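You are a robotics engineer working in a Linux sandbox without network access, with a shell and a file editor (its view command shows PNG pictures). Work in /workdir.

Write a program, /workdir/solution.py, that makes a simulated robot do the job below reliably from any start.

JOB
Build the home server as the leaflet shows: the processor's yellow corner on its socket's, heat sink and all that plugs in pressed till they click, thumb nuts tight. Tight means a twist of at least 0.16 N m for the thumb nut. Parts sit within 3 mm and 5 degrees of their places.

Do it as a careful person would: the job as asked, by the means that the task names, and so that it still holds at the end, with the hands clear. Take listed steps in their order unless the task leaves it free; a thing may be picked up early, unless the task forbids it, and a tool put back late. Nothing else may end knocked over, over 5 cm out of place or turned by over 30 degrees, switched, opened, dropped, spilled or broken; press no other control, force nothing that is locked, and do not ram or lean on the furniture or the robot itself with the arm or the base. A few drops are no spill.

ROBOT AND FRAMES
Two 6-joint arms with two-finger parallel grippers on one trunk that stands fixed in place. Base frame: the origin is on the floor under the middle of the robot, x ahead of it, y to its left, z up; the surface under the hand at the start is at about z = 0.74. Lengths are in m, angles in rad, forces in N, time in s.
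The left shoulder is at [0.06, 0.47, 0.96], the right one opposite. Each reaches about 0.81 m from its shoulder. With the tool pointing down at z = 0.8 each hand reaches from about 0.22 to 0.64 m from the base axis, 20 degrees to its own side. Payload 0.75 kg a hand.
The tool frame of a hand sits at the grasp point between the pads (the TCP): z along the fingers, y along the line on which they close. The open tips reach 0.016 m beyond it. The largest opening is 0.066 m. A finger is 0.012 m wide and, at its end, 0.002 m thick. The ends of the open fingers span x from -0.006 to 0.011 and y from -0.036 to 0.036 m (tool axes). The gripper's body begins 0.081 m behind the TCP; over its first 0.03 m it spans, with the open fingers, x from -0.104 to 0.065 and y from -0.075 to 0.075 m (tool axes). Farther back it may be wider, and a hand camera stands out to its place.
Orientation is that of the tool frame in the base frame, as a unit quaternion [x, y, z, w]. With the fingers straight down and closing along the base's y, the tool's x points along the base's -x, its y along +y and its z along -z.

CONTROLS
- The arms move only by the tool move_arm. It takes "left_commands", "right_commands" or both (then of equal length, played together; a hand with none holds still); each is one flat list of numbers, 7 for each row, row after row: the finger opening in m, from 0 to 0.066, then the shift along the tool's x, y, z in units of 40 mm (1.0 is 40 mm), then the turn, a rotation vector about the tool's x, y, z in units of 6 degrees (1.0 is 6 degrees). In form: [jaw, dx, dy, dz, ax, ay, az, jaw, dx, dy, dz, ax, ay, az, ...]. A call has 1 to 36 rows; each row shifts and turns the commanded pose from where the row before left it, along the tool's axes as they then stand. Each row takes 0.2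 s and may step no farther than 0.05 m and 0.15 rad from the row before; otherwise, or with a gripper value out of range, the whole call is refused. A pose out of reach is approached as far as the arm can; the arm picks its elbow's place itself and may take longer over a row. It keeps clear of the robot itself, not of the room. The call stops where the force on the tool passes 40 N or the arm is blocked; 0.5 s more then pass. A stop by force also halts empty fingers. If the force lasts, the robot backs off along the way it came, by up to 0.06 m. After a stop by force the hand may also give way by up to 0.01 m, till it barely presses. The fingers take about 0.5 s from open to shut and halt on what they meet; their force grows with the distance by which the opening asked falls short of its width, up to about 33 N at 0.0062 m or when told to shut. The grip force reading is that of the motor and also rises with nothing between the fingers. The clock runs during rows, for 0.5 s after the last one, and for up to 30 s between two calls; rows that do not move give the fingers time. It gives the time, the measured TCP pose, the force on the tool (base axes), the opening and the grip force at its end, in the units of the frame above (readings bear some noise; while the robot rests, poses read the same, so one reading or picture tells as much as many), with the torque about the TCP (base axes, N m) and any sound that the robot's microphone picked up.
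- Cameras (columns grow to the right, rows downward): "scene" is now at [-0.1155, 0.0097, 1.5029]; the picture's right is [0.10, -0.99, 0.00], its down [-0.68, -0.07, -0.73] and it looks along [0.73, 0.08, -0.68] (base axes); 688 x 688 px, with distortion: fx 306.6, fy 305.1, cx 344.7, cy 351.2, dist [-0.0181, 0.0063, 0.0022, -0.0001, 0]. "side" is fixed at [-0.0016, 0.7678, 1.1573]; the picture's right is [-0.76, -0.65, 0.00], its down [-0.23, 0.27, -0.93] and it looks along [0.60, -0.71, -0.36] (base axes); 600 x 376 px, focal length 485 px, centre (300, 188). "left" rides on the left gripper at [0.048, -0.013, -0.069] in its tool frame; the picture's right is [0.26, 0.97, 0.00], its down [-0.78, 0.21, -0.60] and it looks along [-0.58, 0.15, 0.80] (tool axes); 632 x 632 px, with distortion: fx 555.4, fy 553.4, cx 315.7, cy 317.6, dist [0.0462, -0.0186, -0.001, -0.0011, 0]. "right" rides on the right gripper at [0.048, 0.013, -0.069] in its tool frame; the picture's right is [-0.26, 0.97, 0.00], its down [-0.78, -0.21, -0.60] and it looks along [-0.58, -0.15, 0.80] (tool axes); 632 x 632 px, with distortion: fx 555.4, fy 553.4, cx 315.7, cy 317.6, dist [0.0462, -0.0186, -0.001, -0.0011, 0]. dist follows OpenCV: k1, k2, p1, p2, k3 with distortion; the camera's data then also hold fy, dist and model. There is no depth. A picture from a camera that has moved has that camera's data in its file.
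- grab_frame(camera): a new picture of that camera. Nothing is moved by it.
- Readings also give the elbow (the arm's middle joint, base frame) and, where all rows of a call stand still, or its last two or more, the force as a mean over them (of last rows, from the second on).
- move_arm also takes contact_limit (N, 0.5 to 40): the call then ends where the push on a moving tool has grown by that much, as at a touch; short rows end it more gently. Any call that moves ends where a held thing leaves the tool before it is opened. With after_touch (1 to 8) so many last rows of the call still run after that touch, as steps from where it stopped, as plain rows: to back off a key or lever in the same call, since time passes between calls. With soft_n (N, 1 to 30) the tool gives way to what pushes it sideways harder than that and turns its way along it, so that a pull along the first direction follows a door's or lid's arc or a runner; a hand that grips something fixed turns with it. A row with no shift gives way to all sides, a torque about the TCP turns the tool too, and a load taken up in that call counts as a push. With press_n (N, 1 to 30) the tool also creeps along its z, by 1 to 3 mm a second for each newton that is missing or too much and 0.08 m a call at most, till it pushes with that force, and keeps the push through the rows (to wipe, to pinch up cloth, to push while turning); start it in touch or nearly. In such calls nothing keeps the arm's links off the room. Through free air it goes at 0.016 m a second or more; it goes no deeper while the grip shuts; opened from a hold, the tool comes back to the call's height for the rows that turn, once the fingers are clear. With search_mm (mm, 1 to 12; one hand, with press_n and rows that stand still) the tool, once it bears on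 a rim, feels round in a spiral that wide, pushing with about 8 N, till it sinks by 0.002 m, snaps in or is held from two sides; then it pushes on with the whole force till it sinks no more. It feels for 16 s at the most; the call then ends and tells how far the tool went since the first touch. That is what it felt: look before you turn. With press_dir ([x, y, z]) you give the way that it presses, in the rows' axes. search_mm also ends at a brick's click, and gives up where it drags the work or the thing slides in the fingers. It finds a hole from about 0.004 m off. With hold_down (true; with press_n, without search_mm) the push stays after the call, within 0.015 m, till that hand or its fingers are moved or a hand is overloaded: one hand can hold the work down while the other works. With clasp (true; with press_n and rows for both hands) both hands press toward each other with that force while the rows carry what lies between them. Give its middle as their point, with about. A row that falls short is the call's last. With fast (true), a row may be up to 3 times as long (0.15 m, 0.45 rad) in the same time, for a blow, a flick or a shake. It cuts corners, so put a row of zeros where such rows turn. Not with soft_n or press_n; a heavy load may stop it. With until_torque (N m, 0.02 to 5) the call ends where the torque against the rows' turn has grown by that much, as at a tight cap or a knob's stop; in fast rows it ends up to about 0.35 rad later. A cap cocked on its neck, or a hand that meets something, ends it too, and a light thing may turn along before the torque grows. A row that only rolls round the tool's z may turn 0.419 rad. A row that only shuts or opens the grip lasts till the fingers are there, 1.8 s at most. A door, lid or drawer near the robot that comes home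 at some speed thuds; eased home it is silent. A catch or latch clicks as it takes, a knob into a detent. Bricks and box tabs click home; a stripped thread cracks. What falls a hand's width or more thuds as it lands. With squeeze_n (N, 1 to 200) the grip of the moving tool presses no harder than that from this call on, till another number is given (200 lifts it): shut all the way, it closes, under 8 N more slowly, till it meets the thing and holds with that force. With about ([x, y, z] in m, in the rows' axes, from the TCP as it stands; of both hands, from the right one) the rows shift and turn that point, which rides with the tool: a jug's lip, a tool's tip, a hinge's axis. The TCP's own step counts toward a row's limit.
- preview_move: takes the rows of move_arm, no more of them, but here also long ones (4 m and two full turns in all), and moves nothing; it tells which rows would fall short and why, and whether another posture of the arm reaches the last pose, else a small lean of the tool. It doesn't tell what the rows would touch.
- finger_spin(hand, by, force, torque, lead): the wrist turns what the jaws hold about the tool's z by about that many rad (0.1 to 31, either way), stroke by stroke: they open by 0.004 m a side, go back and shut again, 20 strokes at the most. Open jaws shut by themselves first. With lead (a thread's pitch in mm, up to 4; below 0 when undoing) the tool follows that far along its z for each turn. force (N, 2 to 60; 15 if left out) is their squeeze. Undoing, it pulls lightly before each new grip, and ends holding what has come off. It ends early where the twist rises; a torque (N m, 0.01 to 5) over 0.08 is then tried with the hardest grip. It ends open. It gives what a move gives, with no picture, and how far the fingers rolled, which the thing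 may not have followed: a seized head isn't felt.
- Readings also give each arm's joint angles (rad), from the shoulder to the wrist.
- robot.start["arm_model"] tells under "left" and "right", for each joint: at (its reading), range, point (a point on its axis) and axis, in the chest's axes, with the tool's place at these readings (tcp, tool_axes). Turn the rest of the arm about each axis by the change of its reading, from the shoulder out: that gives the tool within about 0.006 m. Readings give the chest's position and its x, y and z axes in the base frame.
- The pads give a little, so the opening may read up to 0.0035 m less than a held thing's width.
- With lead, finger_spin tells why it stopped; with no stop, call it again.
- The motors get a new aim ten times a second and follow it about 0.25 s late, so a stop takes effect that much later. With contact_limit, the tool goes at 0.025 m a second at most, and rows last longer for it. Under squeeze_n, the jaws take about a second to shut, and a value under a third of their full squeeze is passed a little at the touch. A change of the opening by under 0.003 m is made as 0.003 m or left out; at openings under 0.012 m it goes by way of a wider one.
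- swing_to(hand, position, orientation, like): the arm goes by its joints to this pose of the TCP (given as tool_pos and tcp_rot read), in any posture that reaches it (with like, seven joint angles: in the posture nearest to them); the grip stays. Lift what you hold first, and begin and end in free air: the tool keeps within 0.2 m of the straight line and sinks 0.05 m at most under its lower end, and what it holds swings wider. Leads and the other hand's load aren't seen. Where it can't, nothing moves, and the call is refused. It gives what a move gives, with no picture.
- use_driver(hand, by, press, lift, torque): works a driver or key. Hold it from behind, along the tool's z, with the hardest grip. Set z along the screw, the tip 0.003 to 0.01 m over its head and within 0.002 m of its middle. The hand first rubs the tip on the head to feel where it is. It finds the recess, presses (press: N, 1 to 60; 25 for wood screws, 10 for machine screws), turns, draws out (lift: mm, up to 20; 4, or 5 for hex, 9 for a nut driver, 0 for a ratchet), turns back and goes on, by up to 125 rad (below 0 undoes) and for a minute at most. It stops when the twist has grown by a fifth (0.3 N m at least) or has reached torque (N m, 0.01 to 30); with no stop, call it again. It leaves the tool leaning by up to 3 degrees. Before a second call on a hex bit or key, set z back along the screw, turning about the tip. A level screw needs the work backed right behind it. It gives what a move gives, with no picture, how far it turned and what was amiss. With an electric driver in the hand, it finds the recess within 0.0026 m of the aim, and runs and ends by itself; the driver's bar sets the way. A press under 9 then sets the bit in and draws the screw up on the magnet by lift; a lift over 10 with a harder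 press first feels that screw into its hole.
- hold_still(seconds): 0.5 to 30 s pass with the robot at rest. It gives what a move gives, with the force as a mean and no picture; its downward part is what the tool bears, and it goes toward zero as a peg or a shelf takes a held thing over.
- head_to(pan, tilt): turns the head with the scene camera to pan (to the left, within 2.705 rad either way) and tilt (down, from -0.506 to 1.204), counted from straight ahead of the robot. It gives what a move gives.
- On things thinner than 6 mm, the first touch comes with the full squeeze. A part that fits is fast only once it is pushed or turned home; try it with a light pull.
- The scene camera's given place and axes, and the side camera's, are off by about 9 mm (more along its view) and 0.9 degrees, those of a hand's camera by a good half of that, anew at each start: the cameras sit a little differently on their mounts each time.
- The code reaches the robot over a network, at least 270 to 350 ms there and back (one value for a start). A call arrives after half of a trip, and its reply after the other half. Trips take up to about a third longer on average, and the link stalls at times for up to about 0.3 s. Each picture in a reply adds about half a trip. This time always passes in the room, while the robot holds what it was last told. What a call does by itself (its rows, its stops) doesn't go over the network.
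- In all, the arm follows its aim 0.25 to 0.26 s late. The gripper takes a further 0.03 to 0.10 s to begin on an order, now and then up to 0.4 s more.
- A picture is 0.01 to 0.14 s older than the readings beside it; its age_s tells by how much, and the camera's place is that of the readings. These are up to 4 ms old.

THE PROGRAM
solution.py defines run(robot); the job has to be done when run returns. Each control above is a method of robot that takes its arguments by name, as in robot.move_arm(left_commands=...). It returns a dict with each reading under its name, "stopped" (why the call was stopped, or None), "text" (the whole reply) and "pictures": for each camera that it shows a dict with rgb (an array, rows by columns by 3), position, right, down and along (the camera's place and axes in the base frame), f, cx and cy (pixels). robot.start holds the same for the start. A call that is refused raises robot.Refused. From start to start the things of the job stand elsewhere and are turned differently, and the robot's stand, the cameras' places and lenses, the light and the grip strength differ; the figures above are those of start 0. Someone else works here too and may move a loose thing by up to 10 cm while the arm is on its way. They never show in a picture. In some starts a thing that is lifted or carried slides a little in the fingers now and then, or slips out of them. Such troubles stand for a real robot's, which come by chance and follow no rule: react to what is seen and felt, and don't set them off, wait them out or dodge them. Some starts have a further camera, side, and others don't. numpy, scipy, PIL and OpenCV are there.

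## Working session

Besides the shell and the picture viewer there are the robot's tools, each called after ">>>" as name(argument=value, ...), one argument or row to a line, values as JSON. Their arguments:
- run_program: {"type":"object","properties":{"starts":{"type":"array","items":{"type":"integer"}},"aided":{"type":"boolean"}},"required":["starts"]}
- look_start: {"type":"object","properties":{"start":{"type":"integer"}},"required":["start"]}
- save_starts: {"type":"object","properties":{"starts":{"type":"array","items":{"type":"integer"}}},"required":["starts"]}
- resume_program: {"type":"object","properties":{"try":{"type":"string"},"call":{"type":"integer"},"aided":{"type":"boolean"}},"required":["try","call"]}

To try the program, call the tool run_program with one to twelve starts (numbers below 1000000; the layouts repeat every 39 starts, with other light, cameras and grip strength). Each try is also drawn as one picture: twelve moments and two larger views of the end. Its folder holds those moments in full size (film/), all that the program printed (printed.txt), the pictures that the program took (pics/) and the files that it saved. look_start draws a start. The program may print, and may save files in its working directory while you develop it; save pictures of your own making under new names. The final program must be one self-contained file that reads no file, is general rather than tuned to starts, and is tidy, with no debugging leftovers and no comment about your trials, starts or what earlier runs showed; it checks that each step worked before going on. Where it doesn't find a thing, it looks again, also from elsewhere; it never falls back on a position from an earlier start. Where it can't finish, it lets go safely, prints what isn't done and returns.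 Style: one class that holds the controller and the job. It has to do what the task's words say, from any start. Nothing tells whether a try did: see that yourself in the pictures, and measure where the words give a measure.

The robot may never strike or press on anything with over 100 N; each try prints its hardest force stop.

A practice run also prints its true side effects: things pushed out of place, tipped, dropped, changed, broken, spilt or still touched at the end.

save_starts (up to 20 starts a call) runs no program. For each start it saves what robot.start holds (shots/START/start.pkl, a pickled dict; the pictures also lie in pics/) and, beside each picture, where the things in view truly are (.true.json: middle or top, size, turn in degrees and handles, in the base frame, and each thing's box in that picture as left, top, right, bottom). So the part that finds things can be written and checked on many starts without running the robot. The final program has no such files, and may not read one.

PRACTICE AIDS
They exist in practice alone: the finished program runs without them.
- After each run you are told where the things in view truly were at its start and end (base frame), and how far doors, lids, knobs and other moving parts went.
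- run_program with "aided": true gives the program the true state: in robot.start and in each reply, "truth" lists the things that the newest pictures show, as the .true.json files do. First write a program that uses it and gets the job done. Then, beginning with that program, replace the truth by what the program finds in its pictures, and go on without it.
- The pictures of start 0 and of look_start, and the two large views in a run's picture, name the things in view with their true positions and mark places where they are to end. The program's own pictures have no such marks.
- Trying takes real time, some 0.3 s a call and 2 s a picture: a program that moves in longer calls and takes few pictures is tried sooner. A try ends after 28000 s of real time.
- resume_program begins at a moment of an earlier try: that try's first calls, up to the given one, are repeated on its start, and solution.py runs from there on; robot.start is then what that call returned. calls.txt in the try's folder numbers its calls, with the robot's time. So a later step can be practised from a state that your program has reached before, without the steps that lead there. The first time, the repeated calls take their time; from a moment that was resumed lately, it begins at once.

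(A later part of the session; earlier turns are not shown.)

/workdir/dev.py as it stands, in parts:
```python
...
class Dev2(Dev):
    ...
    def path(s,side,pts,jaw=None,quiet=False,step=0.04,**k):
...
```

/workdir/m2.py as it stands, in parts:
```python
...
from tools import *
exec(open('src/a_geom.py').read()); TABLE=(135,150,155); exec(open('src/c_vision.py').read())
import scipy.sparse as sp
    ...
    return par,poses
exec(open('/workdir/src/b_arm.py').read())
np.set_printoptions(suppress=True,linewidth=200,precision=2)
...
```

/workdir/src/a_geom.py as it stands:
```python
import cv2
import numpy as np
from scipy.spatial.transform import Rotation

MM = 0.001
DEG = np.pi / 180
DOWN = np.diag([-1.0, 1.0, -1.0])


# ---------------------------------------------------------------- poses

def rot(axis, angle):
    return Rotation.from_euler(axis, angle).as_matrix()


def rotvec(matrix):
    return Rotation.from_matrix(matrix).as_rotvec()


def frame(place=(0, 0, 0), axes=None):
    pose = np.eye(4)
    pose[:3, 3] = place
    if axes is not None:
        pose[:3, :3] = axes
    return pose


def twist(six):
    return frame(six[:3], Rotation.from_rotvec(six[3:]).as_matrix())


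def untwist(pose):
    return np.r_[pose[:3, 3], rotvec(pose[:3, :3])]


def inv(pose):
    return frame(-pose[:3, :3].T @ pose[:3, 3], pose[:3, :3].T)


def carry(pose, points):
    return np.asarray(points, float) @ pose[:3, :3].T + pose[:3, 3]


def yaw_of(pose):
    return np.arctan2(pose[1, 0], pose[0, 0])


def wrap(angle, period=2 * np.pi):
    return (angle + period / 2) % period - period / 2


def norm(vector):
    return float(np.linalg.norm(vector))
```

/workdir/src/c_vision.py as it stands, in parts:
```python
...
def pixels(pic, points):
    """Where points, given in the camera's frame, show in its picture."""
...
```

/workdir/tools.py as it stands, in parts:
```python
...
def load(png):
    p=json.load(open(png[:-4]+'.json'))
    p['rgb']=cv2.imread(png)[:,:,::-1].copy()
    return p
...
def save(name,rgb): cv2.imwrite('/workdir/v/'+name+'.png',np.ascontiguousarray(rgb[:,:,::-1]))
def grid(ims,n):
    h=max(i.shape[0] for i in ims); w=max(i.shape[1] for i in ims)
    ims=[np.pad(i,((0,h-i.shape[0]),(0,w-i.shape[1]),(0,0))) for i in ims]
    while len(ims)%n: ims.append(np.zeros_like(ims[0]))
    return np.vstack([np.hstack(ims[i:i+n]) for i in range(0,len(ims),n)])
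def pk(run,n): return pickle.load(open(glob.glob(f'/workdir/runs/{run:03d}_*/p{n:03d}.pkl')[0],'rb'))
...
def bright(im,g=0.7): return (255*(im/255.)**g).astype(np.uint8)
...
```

```bash
cd /workdir; python3 - <<'E'
import json,glob,pickle,numpy as np
print({k:round(float(v),1) for k,v in pickle.load(open('tr.pkl','rb'))[0].items()})
rel={}
for s in range(39):
    th={}
    for f in glob.glob(f'shots/{s}/pics/*.true.json'):
        for t in json.load(open(f))['things']: th[(t['name'],tuple(t['centre']))]=t
    cpu=[t for t in th.values() if t['name']=='processor'][0]; a=np.radians(cpu['yaw']); Rm=np.array([[np.cos(a),np.sin(a)],[-np.sin(a),np.cos(a)]])
    row=[]
    for t in th.values():
        if t['name'] in('server chassis','clear cover','spacer tube'): continue
        d=Rm@(np.array(t['centre'][:2])-cpu['centre'][:2])*1000+[85,5]
        rel.setdefault((t['name'],round(d[0]/40) if 'mem' in t['name'] else 0),[]).append([*d,t['centre'][2]*1000-740,(t['yaw']-cpu['yaw']+180)%360-180,*t['size']])
    cov=[t for t in th.values() if t['name']=='clear cover'][0]; ch=[t for t in th.values() if t['name']=='server chassis'][0]
    print(s,cpu['yaw'],ch['yaw'],cov['yaw'],cov['tilt'],cov['centre'][2],[(t['centre'],t['tilt']) for t in th.values() if t['name']=='spacer tube'])
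np.set_printoptions(suppress=True,precision=3,linewidth=200)
for k,v in rel.items(): v=np.array(v); print(k,len(v),np.median(v,0),np.abs(v-np.median(v,0)).max(0)[:4])
E
```

```text
{'tx': 129.9, 'ty': 150.0, 'tz': 12.0, 'tw': 3.5, 'tcx': 5.0, 'tcy': -4.8, 'hx': -65.1, 'hy': -100.1, 'hw': 24.9, 'hl': 24.8, 'hz': 32.6, 'ex': 38.1, 'ey': 6.9, 'ez': 7.8, 'nr': 12.2, 'nz': 17.7, 'nh': 3.0, 'n1x': 90.0, 'n2x': 30.0, 'n1y': -65.1, 'n2y': -120.1, 'cw': 18.1, 'cz': 20.0, 'cz0': 15.9, 'pw': 16.0, 'gw': 6.0, 'gl': 5.0, 'gd': 10.1, 'gz': 23.6, 'ugz': 20.5, 'mz': 39.8, 'nwz': 64.8, 'ctz': 69.9, 'dz': 110.0, 'bz': 45.2, 'z0': 3.9, 'mk': 8.5, 'bz0': 13.4}
0 -90.0 -87.0 -93.0 0 0.771 [([0.597, -0.11, 0.803], 0), ([0.594, -0.17, 0.803], 0), ([0.591, -0.23, 0.803], 0), ([0.589, -0.29, 0.803], 0)]
1 -92.0 -90.0 -90.0 0 0.771 [([0.542, -0.269, 0.803], 0), ([0.542, -0.329, 0.803], 0), ([0.542, -0.389, 0.803], 0), ([0.542, -0.449, 0.803], 0)]
2 -90.0 -90.0 -79.0 0 0.771 [([0.593, -0.151, 0.803], 0), ([0.591, -0.211, 0.803], 0), ([0.589, -0.271, 0.803], 0), ([0.587, -0.331, 0.803], 0)]
3 -88.0 -93.0 76.0 0 0.771 [([0.596, -0.161, 0.803], 0), ([0.596, -0.221, 0.803], 0), ([0.596, -0.281, 0.803], 0), ([0.596, -0.341, 0.803], 0)]
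4 -87.0 -86.0 -90.0 0 0.771 [([0.559, -0.092, 0.803], 0), ([0.559, -0.152, 0.803], 0), ([0.559, -0.212, 0.803], 0), ([0.559, -0.272, 0.803], 0)]
5 -90.0 -84.0 -97.0 0 0.771 [([0.58, -0.156, 0.803], 0), ([0.582, -0.216, 0.803], 0), ([0.585, -0.276, 0.803], 0), ([0.588, -0.336, 0.803], 0)]
6 -85.0 -165.0 -90.0 0 0.771 [([0.603, -0.255, 0.803], 0), ([0.603, -0.315, 0.803], 0), ([0.603, -0.375, 0.803], 0), ([0.603, -0.435, 0.803], 0)]
7 -91.0 -78.0 -88.0 0 0.771 [([0.551, -0.117, 0.803], 0), ([0.553, -0.177, 0.803], 0), ([0.554, -0.237, 0.803], 0), ([0.556, -0.297, 0.803], 0)]
8 -85.0 -85.0 -89.0 0 0.771 [([0.593, -0.153, 0.803], 0), ([0.594, -0.213, 0.803], 0), ([0.596, -0.273, 0.803], 0), ([0.597, -0.333, 0.803], 0)]
9 -87.0 -95.0 -178.0 0 0.771 [([0.579, -0.106, 0.803], 0), ([0.584, -0.166, 0.803], 0), ([0.588, -0.225, 0.803], 0), ([0.593, -0.285, 0.803], 0)]
10 -97.0 98.0 91.0 0 0.771 [([0.553, -0.155, 0.803], 0), ([0.553, -0.215, 0.803], 0), ([0.553, -0.275, 0.803], 0), ([0.553, -0.335, 0.803], 0)]
11 -90.0 -174.0 -91.0 0 0.771 [([0.603, -0.196, 0.803], 0), ([0.602, -0.255, 0.803], 0), ([0.602, -0.315, 0.803], 0), ([0.601, -0.375, 0.803], 0)]
12 -92.0 -83.0 -172.0 0 0.771 [([0.635, -0.167, 0.803], 0), ([0.636, -0.227, 0.803], 0), ([0.638, -0.287, 0.803], 0), ([0.639, -0.347, 0.803], 0)]
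13 -92.0 172.0 -90.0 0 0.771 [([0.609, -0.311, 0.803], 0), ([0.609, -0.371, 0.803], 0), ([0.609, -0.431, 0.803], 0), ([0.609, -0.491, 0.803], 0)]
14 -91.0 -85.0 -90.0 0 0.771 [([0.555, -0.27, 0.803], 0), ([0.551, -0.33, 0.803], 0), ([0.547, -0.39, 0.803], 0), ([0.543, -0.45, 0.803], 0)]
15 -92.0 10.0 -89.0 0 0.771 [([0.643, -0.306, 0.803], 0), ([0.645, -0.366, 0.803], 0), ([0.646, -0.426, 0.803], 0), ([0.648, -0.486, 0.803], 0)]
16 -90.0 -97.0 -104.0 0 0.771 [([0.526, -0.214, 0.803], 0), ([0.524, -0.274, 0.803], 0), ([0.522, -0.334, 0.803], 0), ([0.521, -0.394, 0.803], 0)]
17 -90.0 -90.0 -92.0 0 0.771 [([0.526, -0.248, 0.803], 0), ([0.524, -0.308, 0.803], 0), ([0.523, -0.368, 0.803], 0), ([0.521, -0.428, 0.803], 0)]
18 -88.0 -95.0 -90.0 0 0.771 [([0.625, -0.107, 0.803], 0), ([0.625, -0.167, 0.803], 0), ([0.625, -0.227, 0.803], 0), ([0.624, -0.287, 0.803], 0)]
19 -84.0 14.0 -87.0 0 0.771 [([0.628, -0.154, 0.803], 0), ([0.632, -0.214, 0.803], 0), ([0.635, -0.274, 0.803], 0), ([0.638, -0.334, 0.803], 0)]
20 -88.0 13.0 92.0 0 0.771 [([0.553, -0.155, 0.803], 0), ([0.553, -0.215, 0.803], 0), ([0.553, -0.275, 0.803], 0), ([0.553, -0.335, 0.803], 0)]
21 -84.0 -93.0 -92.0 0 0.771 [([0.651, -0.114, 0.803], 0), ([0.649, -0.174, 0.803], 0), ([0.646, -0.234, 0.803], 0), ([0.644, -0.294, 0.803], 0)]
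22 -96.0 -173.0 -90.0 0 0.771 [([0.556, -0.153, 0.803], 0), ([0.556, -0.213, 0.803], 0), ([0.556, -0.273, 0.803], 0), ([0.556, -0.333, 0.803], 0)]
23 -87.0 -94.0 -90.0 0 0.771 [([0.603, -0.105, 0.803], 0), ([0.603, -0.165, 0.803], 0), ([0.603, -0.225, 0.803], 0), ([0.603, -0.285, 0.803], 0)]
24 -87.0 -95.0 -174.0 0 0.771 [([0.601, -0.12, 0.803], 0), ([0.596, -0.18, 0.803], 0), ([0.591, -0.24, 0.803], 0), ([0.587, -0.299, 0.803], 0)]
25 -88.0 -178.0 177.0 0 0.771 [([0.545, -0.19, 0.803], 0), ([0.545, -0.25, 0.803], 0), ([0.546, -0.31, 0.803], 0), ([0.546, -0.37, 0.803], 0)]
26 -90.0 7.0 -89.0 0 0.771 [([0.604, -0.212, 0.803], 0), ([0.606, -0.272, 0.803], 0), ([0.607, -0.332, 0.803], 0), ([0.608, -0.392, 0.803], 0)]
27 -91.0 15.0 -176.0 0 0.771 [([0.625, -0.316, 0.803], 0), ([0.627, -0.376, 0.803], 0), ([0.629, -0.436, 0.803], 0), ([0.631, -0.496, 0.803], 0)]
28 -93.0 -88.0 -94.0 8 0.769 [([0.653, -0.105, 0.803], 0), ([0.653, -0.165, 0.803], 0), ([0.653, -0.225, 0.803], 0), ([0.653, -0.285, 0.803], 0)]
29 -89.0 -85.0 -86.0 0 0.771 [([0.547, -0.21, 0.803], 0), ([0.549, -0.27, 0.803], 0), ([0.551, -0.33, 0.803], 0), ([0.553, -0.39, 0.803], 0)]
30 -90.0 -90.0 87.0 0 0.771 [([0.592, -0.244, 0.803], 0), ([0.592, -0.304, 0.803], 0), ([0.592, -0.364, 0.803], 0), ([0.593, -0.424, 0.803], 0)]
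31 -93.0 -85.0 -90.0 0 0.771 [([0.594, -0.159, 0.803], 0), ([0.594, -0.219, 0.803], 0), ([0.595, -0.279, 0.803], 0), ([0.595, -0.339, 0.803], 0)]
32 -95.0 -83.0 -90.0 0 0.771 [([0.553, -0.205, 0.803], 0), ([0.553, -0.265, 0.803], 0), ([0.553, -0.325, 0.803], 0), ([0.553, -0.385, 0.803], 0)]
33 -90.0 -96.0 -90.0 0 0.771 [([0.494, -0.317, 0.803], 0), ([0.494, -0.377, 0.803], 0), ([0.494, -0.437, 0.803], 0), ([0.494, -0.497, 0.803], 0)]
34 -90.0 -86.0 -166.0 0 0.771 [([0.503, -0.205, 0.803], 0), ([0.503, -0.265, 0.803], 0), ([0.503, -0.325, 0.803], 0), ([0.503, -0.385, 0.803], 0)]
35 -90.0 -89.0 -90.0 0 0.771 [([0.505, -0.212, 0.803], 0), ([0.505, -0.272, 0.803], 0), ([0.505, -0.332, 0.803], 0), ([0.506, -0.392, 0.803], 0)]
36 -91.0 -5.0 -91.0 0 0.771 [([0.61, -0.105, 0.803], 0), ([0.61, -0.165, 0.803], 0), ([0.609, -0.225, 0.803], 0), ([0.609, -0.285, 0.803], 0)]
37 -87.0 -94.0 -88.0 0 0.771 [([0.553, -0.265, 0.803], 0), ([0.555, -0.325, 0.803], 0), ([0.557, -0.385, 0.803], 0), ([0.559, -0.445, 0.803], 0)]
38 -91.0 -86.0 -90.0 0 0.771 [([0.554, -0.314, 0.803], 0), ([0.555, -0.374, 0.803], 0), ([0.555, -0.434, 0.803], 0), ([0.555, -0.494, 0.803], 0)]
('processor', 0) 39 [85.     5.    18.     0.     0.036  0.036  0.004] [0. 0. 0. 0.]
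('heat sink', 0) 39 [-70.    -95.     19.      0.      0.076   0.05    0.03 ] [1.392 1.925 0.    0.   ]
('memory module', -2) 39 [-95.025   5.     22.      0.      0.005   0.068   0.035] [1.014 1.741 0.    0.   ]
('memory module', -1) 39 [-55.031   5.     22.      0.      0.005   0.068   0.035] [0.803 1.832 0.    0.   ]
('boot stick', 0) 39 [ 85.    100.02   25.      0.      0.008   0.018   0.041] [1.317 0.594 0.    0.   ]
('network card', 0) 39 [-15.02    5.     35.      0.      0.005   0.062   0.06 ] [0.841 1.507 0.    0.   ]
('controller card', 0) 39 [24.978  5.    37.     0.     0.005  0.062  0.065] [0.718 1.143 0.    0.   ]
('red drive', 0) 39 [-15.    100.     57.      0.      0.007   0.07    0.105] [1.273 1.589 0.    0.   ]
('yellow drive', 0) 39 [-95.    100.     57.      0.      0.007   0.07    0.105] [1.252 1.908 0.    0.   ]
('blue drive', 0) 39 [ 25.    100.     57.      0.      0.007   0.07    0.105] [1.283 1.044 0.    0.   ]
```

```bash
cd /workdir; mkdir -p old; cp -r src old/src0; sed -i "s#src/a_geom#old/src0/a_geom#; s#src/c_vision#old/src0/c_vision#; s#/workdir/src/b_arm#/workdir/old/src0/b_arm#" m2.py; rm src/*
cat > src/10_geom.py <<'E'
"""Builds the home server: finds the parts by matching edge models to the pictures, and fits them one by one."""
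import itertools

import cv2
import numpy as np
from scipy.spatial.transform import Rotation

MM = 0.001
DEG = np.pi / 180
UNITS = np.array([MM] * 3 + [DEG] * 3)
UP = np.array([0.0, 0.0, 1.0])
DOWN = np.diag([-1.0, 1.0, -1.0])
TABLE_Z = 0.74
SIDES = ("left", "right")


# ---------------------------------------------------------------- poses

def spin(vector):
    return cv2.Rodrigues(np.asarray(vector, float))[0]


def rot(axis, angle):
    return spin(np.eye(3)["xyz".index(axis)] * angle)


def rotvec(matrix):
    return Rotation.from_matrix(matrix).as_rotvec()


def frame(place=(0, 0, 0), axes=None):
    pose = np.eye(4)
    pose[:3, 3] = place
    if axes is not None:
        pose[:3, :3] = axes
    return pose


def twist(six):
    return frame(six[:3], spin(six[3:]))


def untwist(pose):
    return np.r_[pose[:3, 3], rotvec(pose[:3, :3])]


def inv(pose):
    return frame(-pose[:3, :3].T @ pose[:3, 3], pose[:3, :3].T)


def adjoint(pose):
    """Takes a small twist from the frame that pose describes to the frame that pose is given in."""
    axes = pose[:3, :3]
    return np.block([[axes, np.cross(pose[:3, 3], axes.T).T], [np.zeros((3, 3)), axes]])


def carry(pose, points):
    return np.asarray(points, float) @ pose[:3, :3].T + pose[:3, 3]


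def shifted(pose, by):
    return frame(pose[:3, 3] + by, pose[:3, :3])


def raised(pose, by):
    return shifted(pose, UP * by)


def apart(goal, pose):
    """The shift and turn (base axes) that lead from pose to goal."""
    return np.r_[goal[:3, 3] - pose[:3, 3], rotvec(goal[:3, :3] @ pose[:3, :3].T)]


def between(start, end, share):
    step = apart(end, start) * share
    return frame(start[:3, 3] + step[:3], spin(step[3:]) @ start[:3, :3])


def yaw_of(pose):
    return np.arctan2(pose[1, 0], pose[0, 0])


def lying(x, y, yaw, z=TABLE_Z):
    return frame((x, y, z), rot("z", yaw))


def wrap(angle, period=2 * np.pi):
    return (angle + period / 2) % period - period / 2


def norm(vector):
    return float(np.linalg.norm(vector))


def spread_of(sigmas):
    """The covariance of a twist from its six standard errors in mm and degrees."""
    return np.diag((np.array(sigmas, float) * UNITS) ** 2)


E
cat > src/20_arm.py <<'E'
# ---------------------------------------------------------------- the arms' geometry

JOINTS = [0, 1, 3, 4, 5, 6]
STRAIGHTEST_ELBOW = 0.48
FLATTEST_WRIST = 0.3


def links_of(chain, angles):
    """The pose of the link after each joint, counted from where it is at the angles "at"."""
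    link, links = np.eye(4), []
    for point, axis, angle in zip(chain["point"], chain["axis"], angles - chain["at"]):
        turn = spin(axis * angle)
        link = link @ frame(point - turn @ point, turn)
        links.append(link)
    return links


def chain_of(model, chest):
    """An arm's six axes and its tool in the base frame, with the wrist's three joints at zero."""
    axes = np.array(model["axis"])[JOINTS]
    chain = {"at": np.array(model["at"])[JOINTS], "point": np.array(model["point"])[JOINTS] + chest,
             "axis": axes / np.linalg.norm(axes, axis=1)[:, None]}
    tool = frame(np.array(model["tcp"]) + chest, Rotation.from_matrix(np.array(model["tool_axes"]).T).as_matrix())
    at = np.r_[chain["at"][:3], 0, 0, 0]
    links = links_of(chain, at)
    limits = np.array(model["range"])[JOINTS] + [0.07, -0.07]
    limits[2, 0], limits[3], limits[4, 0] = STRAIGHTEST_ELBOW, (-2.0, 2.0), FLATTEST_WRIST
    return {"at": at, "limits": limits, "tool": links[-1] @ tool,
            "point": np.array([carry(link, point) for link, point in zip(links, chain["point"])]),
            "axis": np.array([link[:3, :3] @ axis for link, axis in zip(links, chain["axis"])])}


def forward(chain, angles):
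    return links_of(chain, angles)[-1] @ chain["tool"]


def jacobian(chain, angles):
    """The tool's shift and turn (base axes) with each joint."""
    links = np.array(links_of(chain, angles))
    axes = np.einsum("jab,jb->ja", links[:, :3, :3], chain["axis"])
    points = np.einsum("jab,jb->ja", links[:, :3, :3], chain["point"]) + links[:, :3, 3]
    return np.r_[np.cross(axes, (links[-1] @ chain["tool"])[:3, 3] - points).T, axes.T]


def inverse(chain, goal):
    """The joint angles (elbow up, wrist bent down) that put the tool at goal, or None if it is out of reach."""
    shoulder, elbow, wrist = chain["point"][[1, 2, 4]]
    ahead = np.cross(chain["axis"][1], UP)
    upper, lower = (complex(link @ ahead, link[2]) for link in (elbow - shoulder, wrist - elbow))
    aim = carry(goal @ inv(chain["tool"]), wrist) - shoulder
    span = complex(np.hypot(aim[0], aim[1]), aim[2])
    bend = (abs(upper) ** 2 + abs(span) ** 2 - abs(lower) ** 2) / (2 * abs(upper) * abs(span))
    if abs(bend) >= 1:
        return None
    new_upper = span / abs(span) * abs(upper) * np.exp(1j * np.arccos(bend))
    swing = wrap(np.arctan2(aim[1], aim[0]) - np.arctan2(ahead[1], ahead[0]))
    lean, dip = np.angle(upper / new_upper), np.angle(lower / (span - new_upper))
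    roll, pitch = chain["axis"][3], chain["axis"][4]
    basis = np.c_[roll, pitch, np.cross(roll, pitch)]
    forearm = rot("z", swing) @ spin(chain["axis"][1] * dip)
    rest = basis.T @ forearm.T @ goal[:3, :3] @ chain["tool"][:3, :3].T @ basis
    angles = chain["at"] + [swing * chain["axis"][0, 2], lean, dip - lean, np.arctan2(rest[1, 0], -rest[2, 0]),
                            np.arccos(np.clip(rest[0, 0], -1, 1)), np.arctan2(rest[0, 1], rest[0, 2])]
    inside = (angles > chain["limits"][:, 0]).all() and (angles < chain["limits"][:, 1]).all()
    return angles if inside else None


def ease_of(chain, angles):
    """From 0 for a posture at a joint's limit to 1 for one that is well inside them all."""
    room = np.minimum(angles - chain["limits"][:, 0], chain["limits"][:, 1] - angles)
    return float(np.clip(room / [0.2, 0.2, 0.45, 0.8, 0.35, 0.2], 0, 1).min())


E
cat > t1.py <<'E'
import pickle,time
exec(open('src/10_geom.py').read()); exec(open('src/20_arm.py').read())
np.set_printoptions(suppress=True,precision=3,linewidth=200)
st=pickle.load(open('shots/35/start.pkl','rb')); rng=np.random.default_rng(0)
for side in SIDES:
    ch=chain_of(st['arm_model'][side],np.array([0,0,.96])); print(ch['axis'],ch['point'],ch['tool'],sep='\n')
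    E=[];t=time.time()
    for i in range(500):
        q=rng.uniform([-.5,-.4,.5,-1.5,.35,-2.9],[1.3,1.1,2.3,1.5,2.1,2.9]); T=forward(ch,q); p=inverse(ch,T)
        if p is not None: E.append(np.abs(apart(forward(ch,p),T))/UNITS)
    print(len(E),np.max(E,0),time.time()-t)
    print(jacobian(ch,q)[:,1],apart(forward(ch,q+[0,1e-5,0,0,0,0]),T)*1e5)
E
python3 t1.py
python3 - <<'E'
import sys; sys.path.insert(0,'/workdir')
from m2 import *
cal=pickle.load(open('/workdir/cal35.pkl','rb'))
BL=[(16,1,10,0,1.8),(-36,-26,20,4,24)]; BU=[(-36,-26,20,4,24),(-42,-28,26,4.5,25),(-47,-29,29.5,5,25),(-52,-29,30.5,5.5,25),(-57,-25,26,6,25)]
ims=[]
for i in (17,19,20,21,22,24):
    p=pk(6,i); side=p['cam']; g=p['st'][side+'_finger_gap']*1000; im=bright(p['rgb'],.6)
    for s in(-1,1):
        for pc in (BL,BU):
            P=np.array([(x,s*(g/2+t),z) for z,x0,x1,t0,t1 in pc for x in(x0,x1) for t in(t0,t1)])*MM
            Q=carry(inv(cal[side][1]),P); Q=(Q[:,None,None]+np.linspace(0,1,12)[None,None,:,None]*(Q[None,:,None]-Q[:,None,None])).reshape(-1,3); Q=Q[Q[:,2]>0.003]
            cv2.polylines(im,[cv2.convexHull(pixels(p,Q).astype(np.int32))],True,(255,0,0))
    ims.append(im)
save('m',grid(ims,3))
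E
```

```text
[[ 0.     0.    -1.   ]
 [ 0.265  0.964  0.   ]
 [ 0.265  0.964  0.   ]
 [-0.938  0.257  0.233]
 [ 0.265  0.964 -0.   ]
 [-0.938  0.257  0.233]]
[[0.06  0.47  0.912]
 [0.06  0.47  0.96 ]
 [0.124 0.453 1.259]
 [0.311 0.401 1.212]
 [0.405 0.375 1.189]
 [0.504 0.348 1.164]]
[[-0.224  0.264  0.938  0.593]
 [ 0.061  0.964 -0.257  0.324]
 [-0.973 -0.001 -0.232  1.142]
 [ 0.     0.     0.     1.   ]]
499 [0.184 0.183 0.178 0.009 0.009 0.009] 0.5898878574371338
[ 0.081 -0.217 -0.442  0.937  0.35   0.   ] [ 0.081 -0.217 -0.442  0.937  0.35   0.   ]
[[ 0.     0.     1.   ]
 [-0.884  0.468  0.   ]
 [-0.884  0.468  0.   ]
 [ 0.464  0.877  0.126]
 [-0.884  0.468  0.   ]
 [ 0.464  0.877  0.126]]
[[ 0.06  -0.47   0.912]
 [ 0.06  -0.47   0.96 ]
 [ 0.148 -0.304  1.202]
 [ 0.24  -0.129  1.227]
 [ 0.287 -0.041  1.24 ]
 [ 0.335  0.05   1.253]]
[[ 0.059 -0.884  0.464  0.379]
 [ 0.113  0.468  0.877  0.134]
 [-0.992  0.001  0.127  1.265]
 [ 0.     0.     0.     1.   ]]
500 [0.124 0.12  0.127 0.014 0.014 0.014] 0.6109030246734619
[ 0.154  0.178 -0.41  -0.757  0.654 -0.   ] [ 0.154  0.178 -0.41  -0.757  0.654  0.   ]
```

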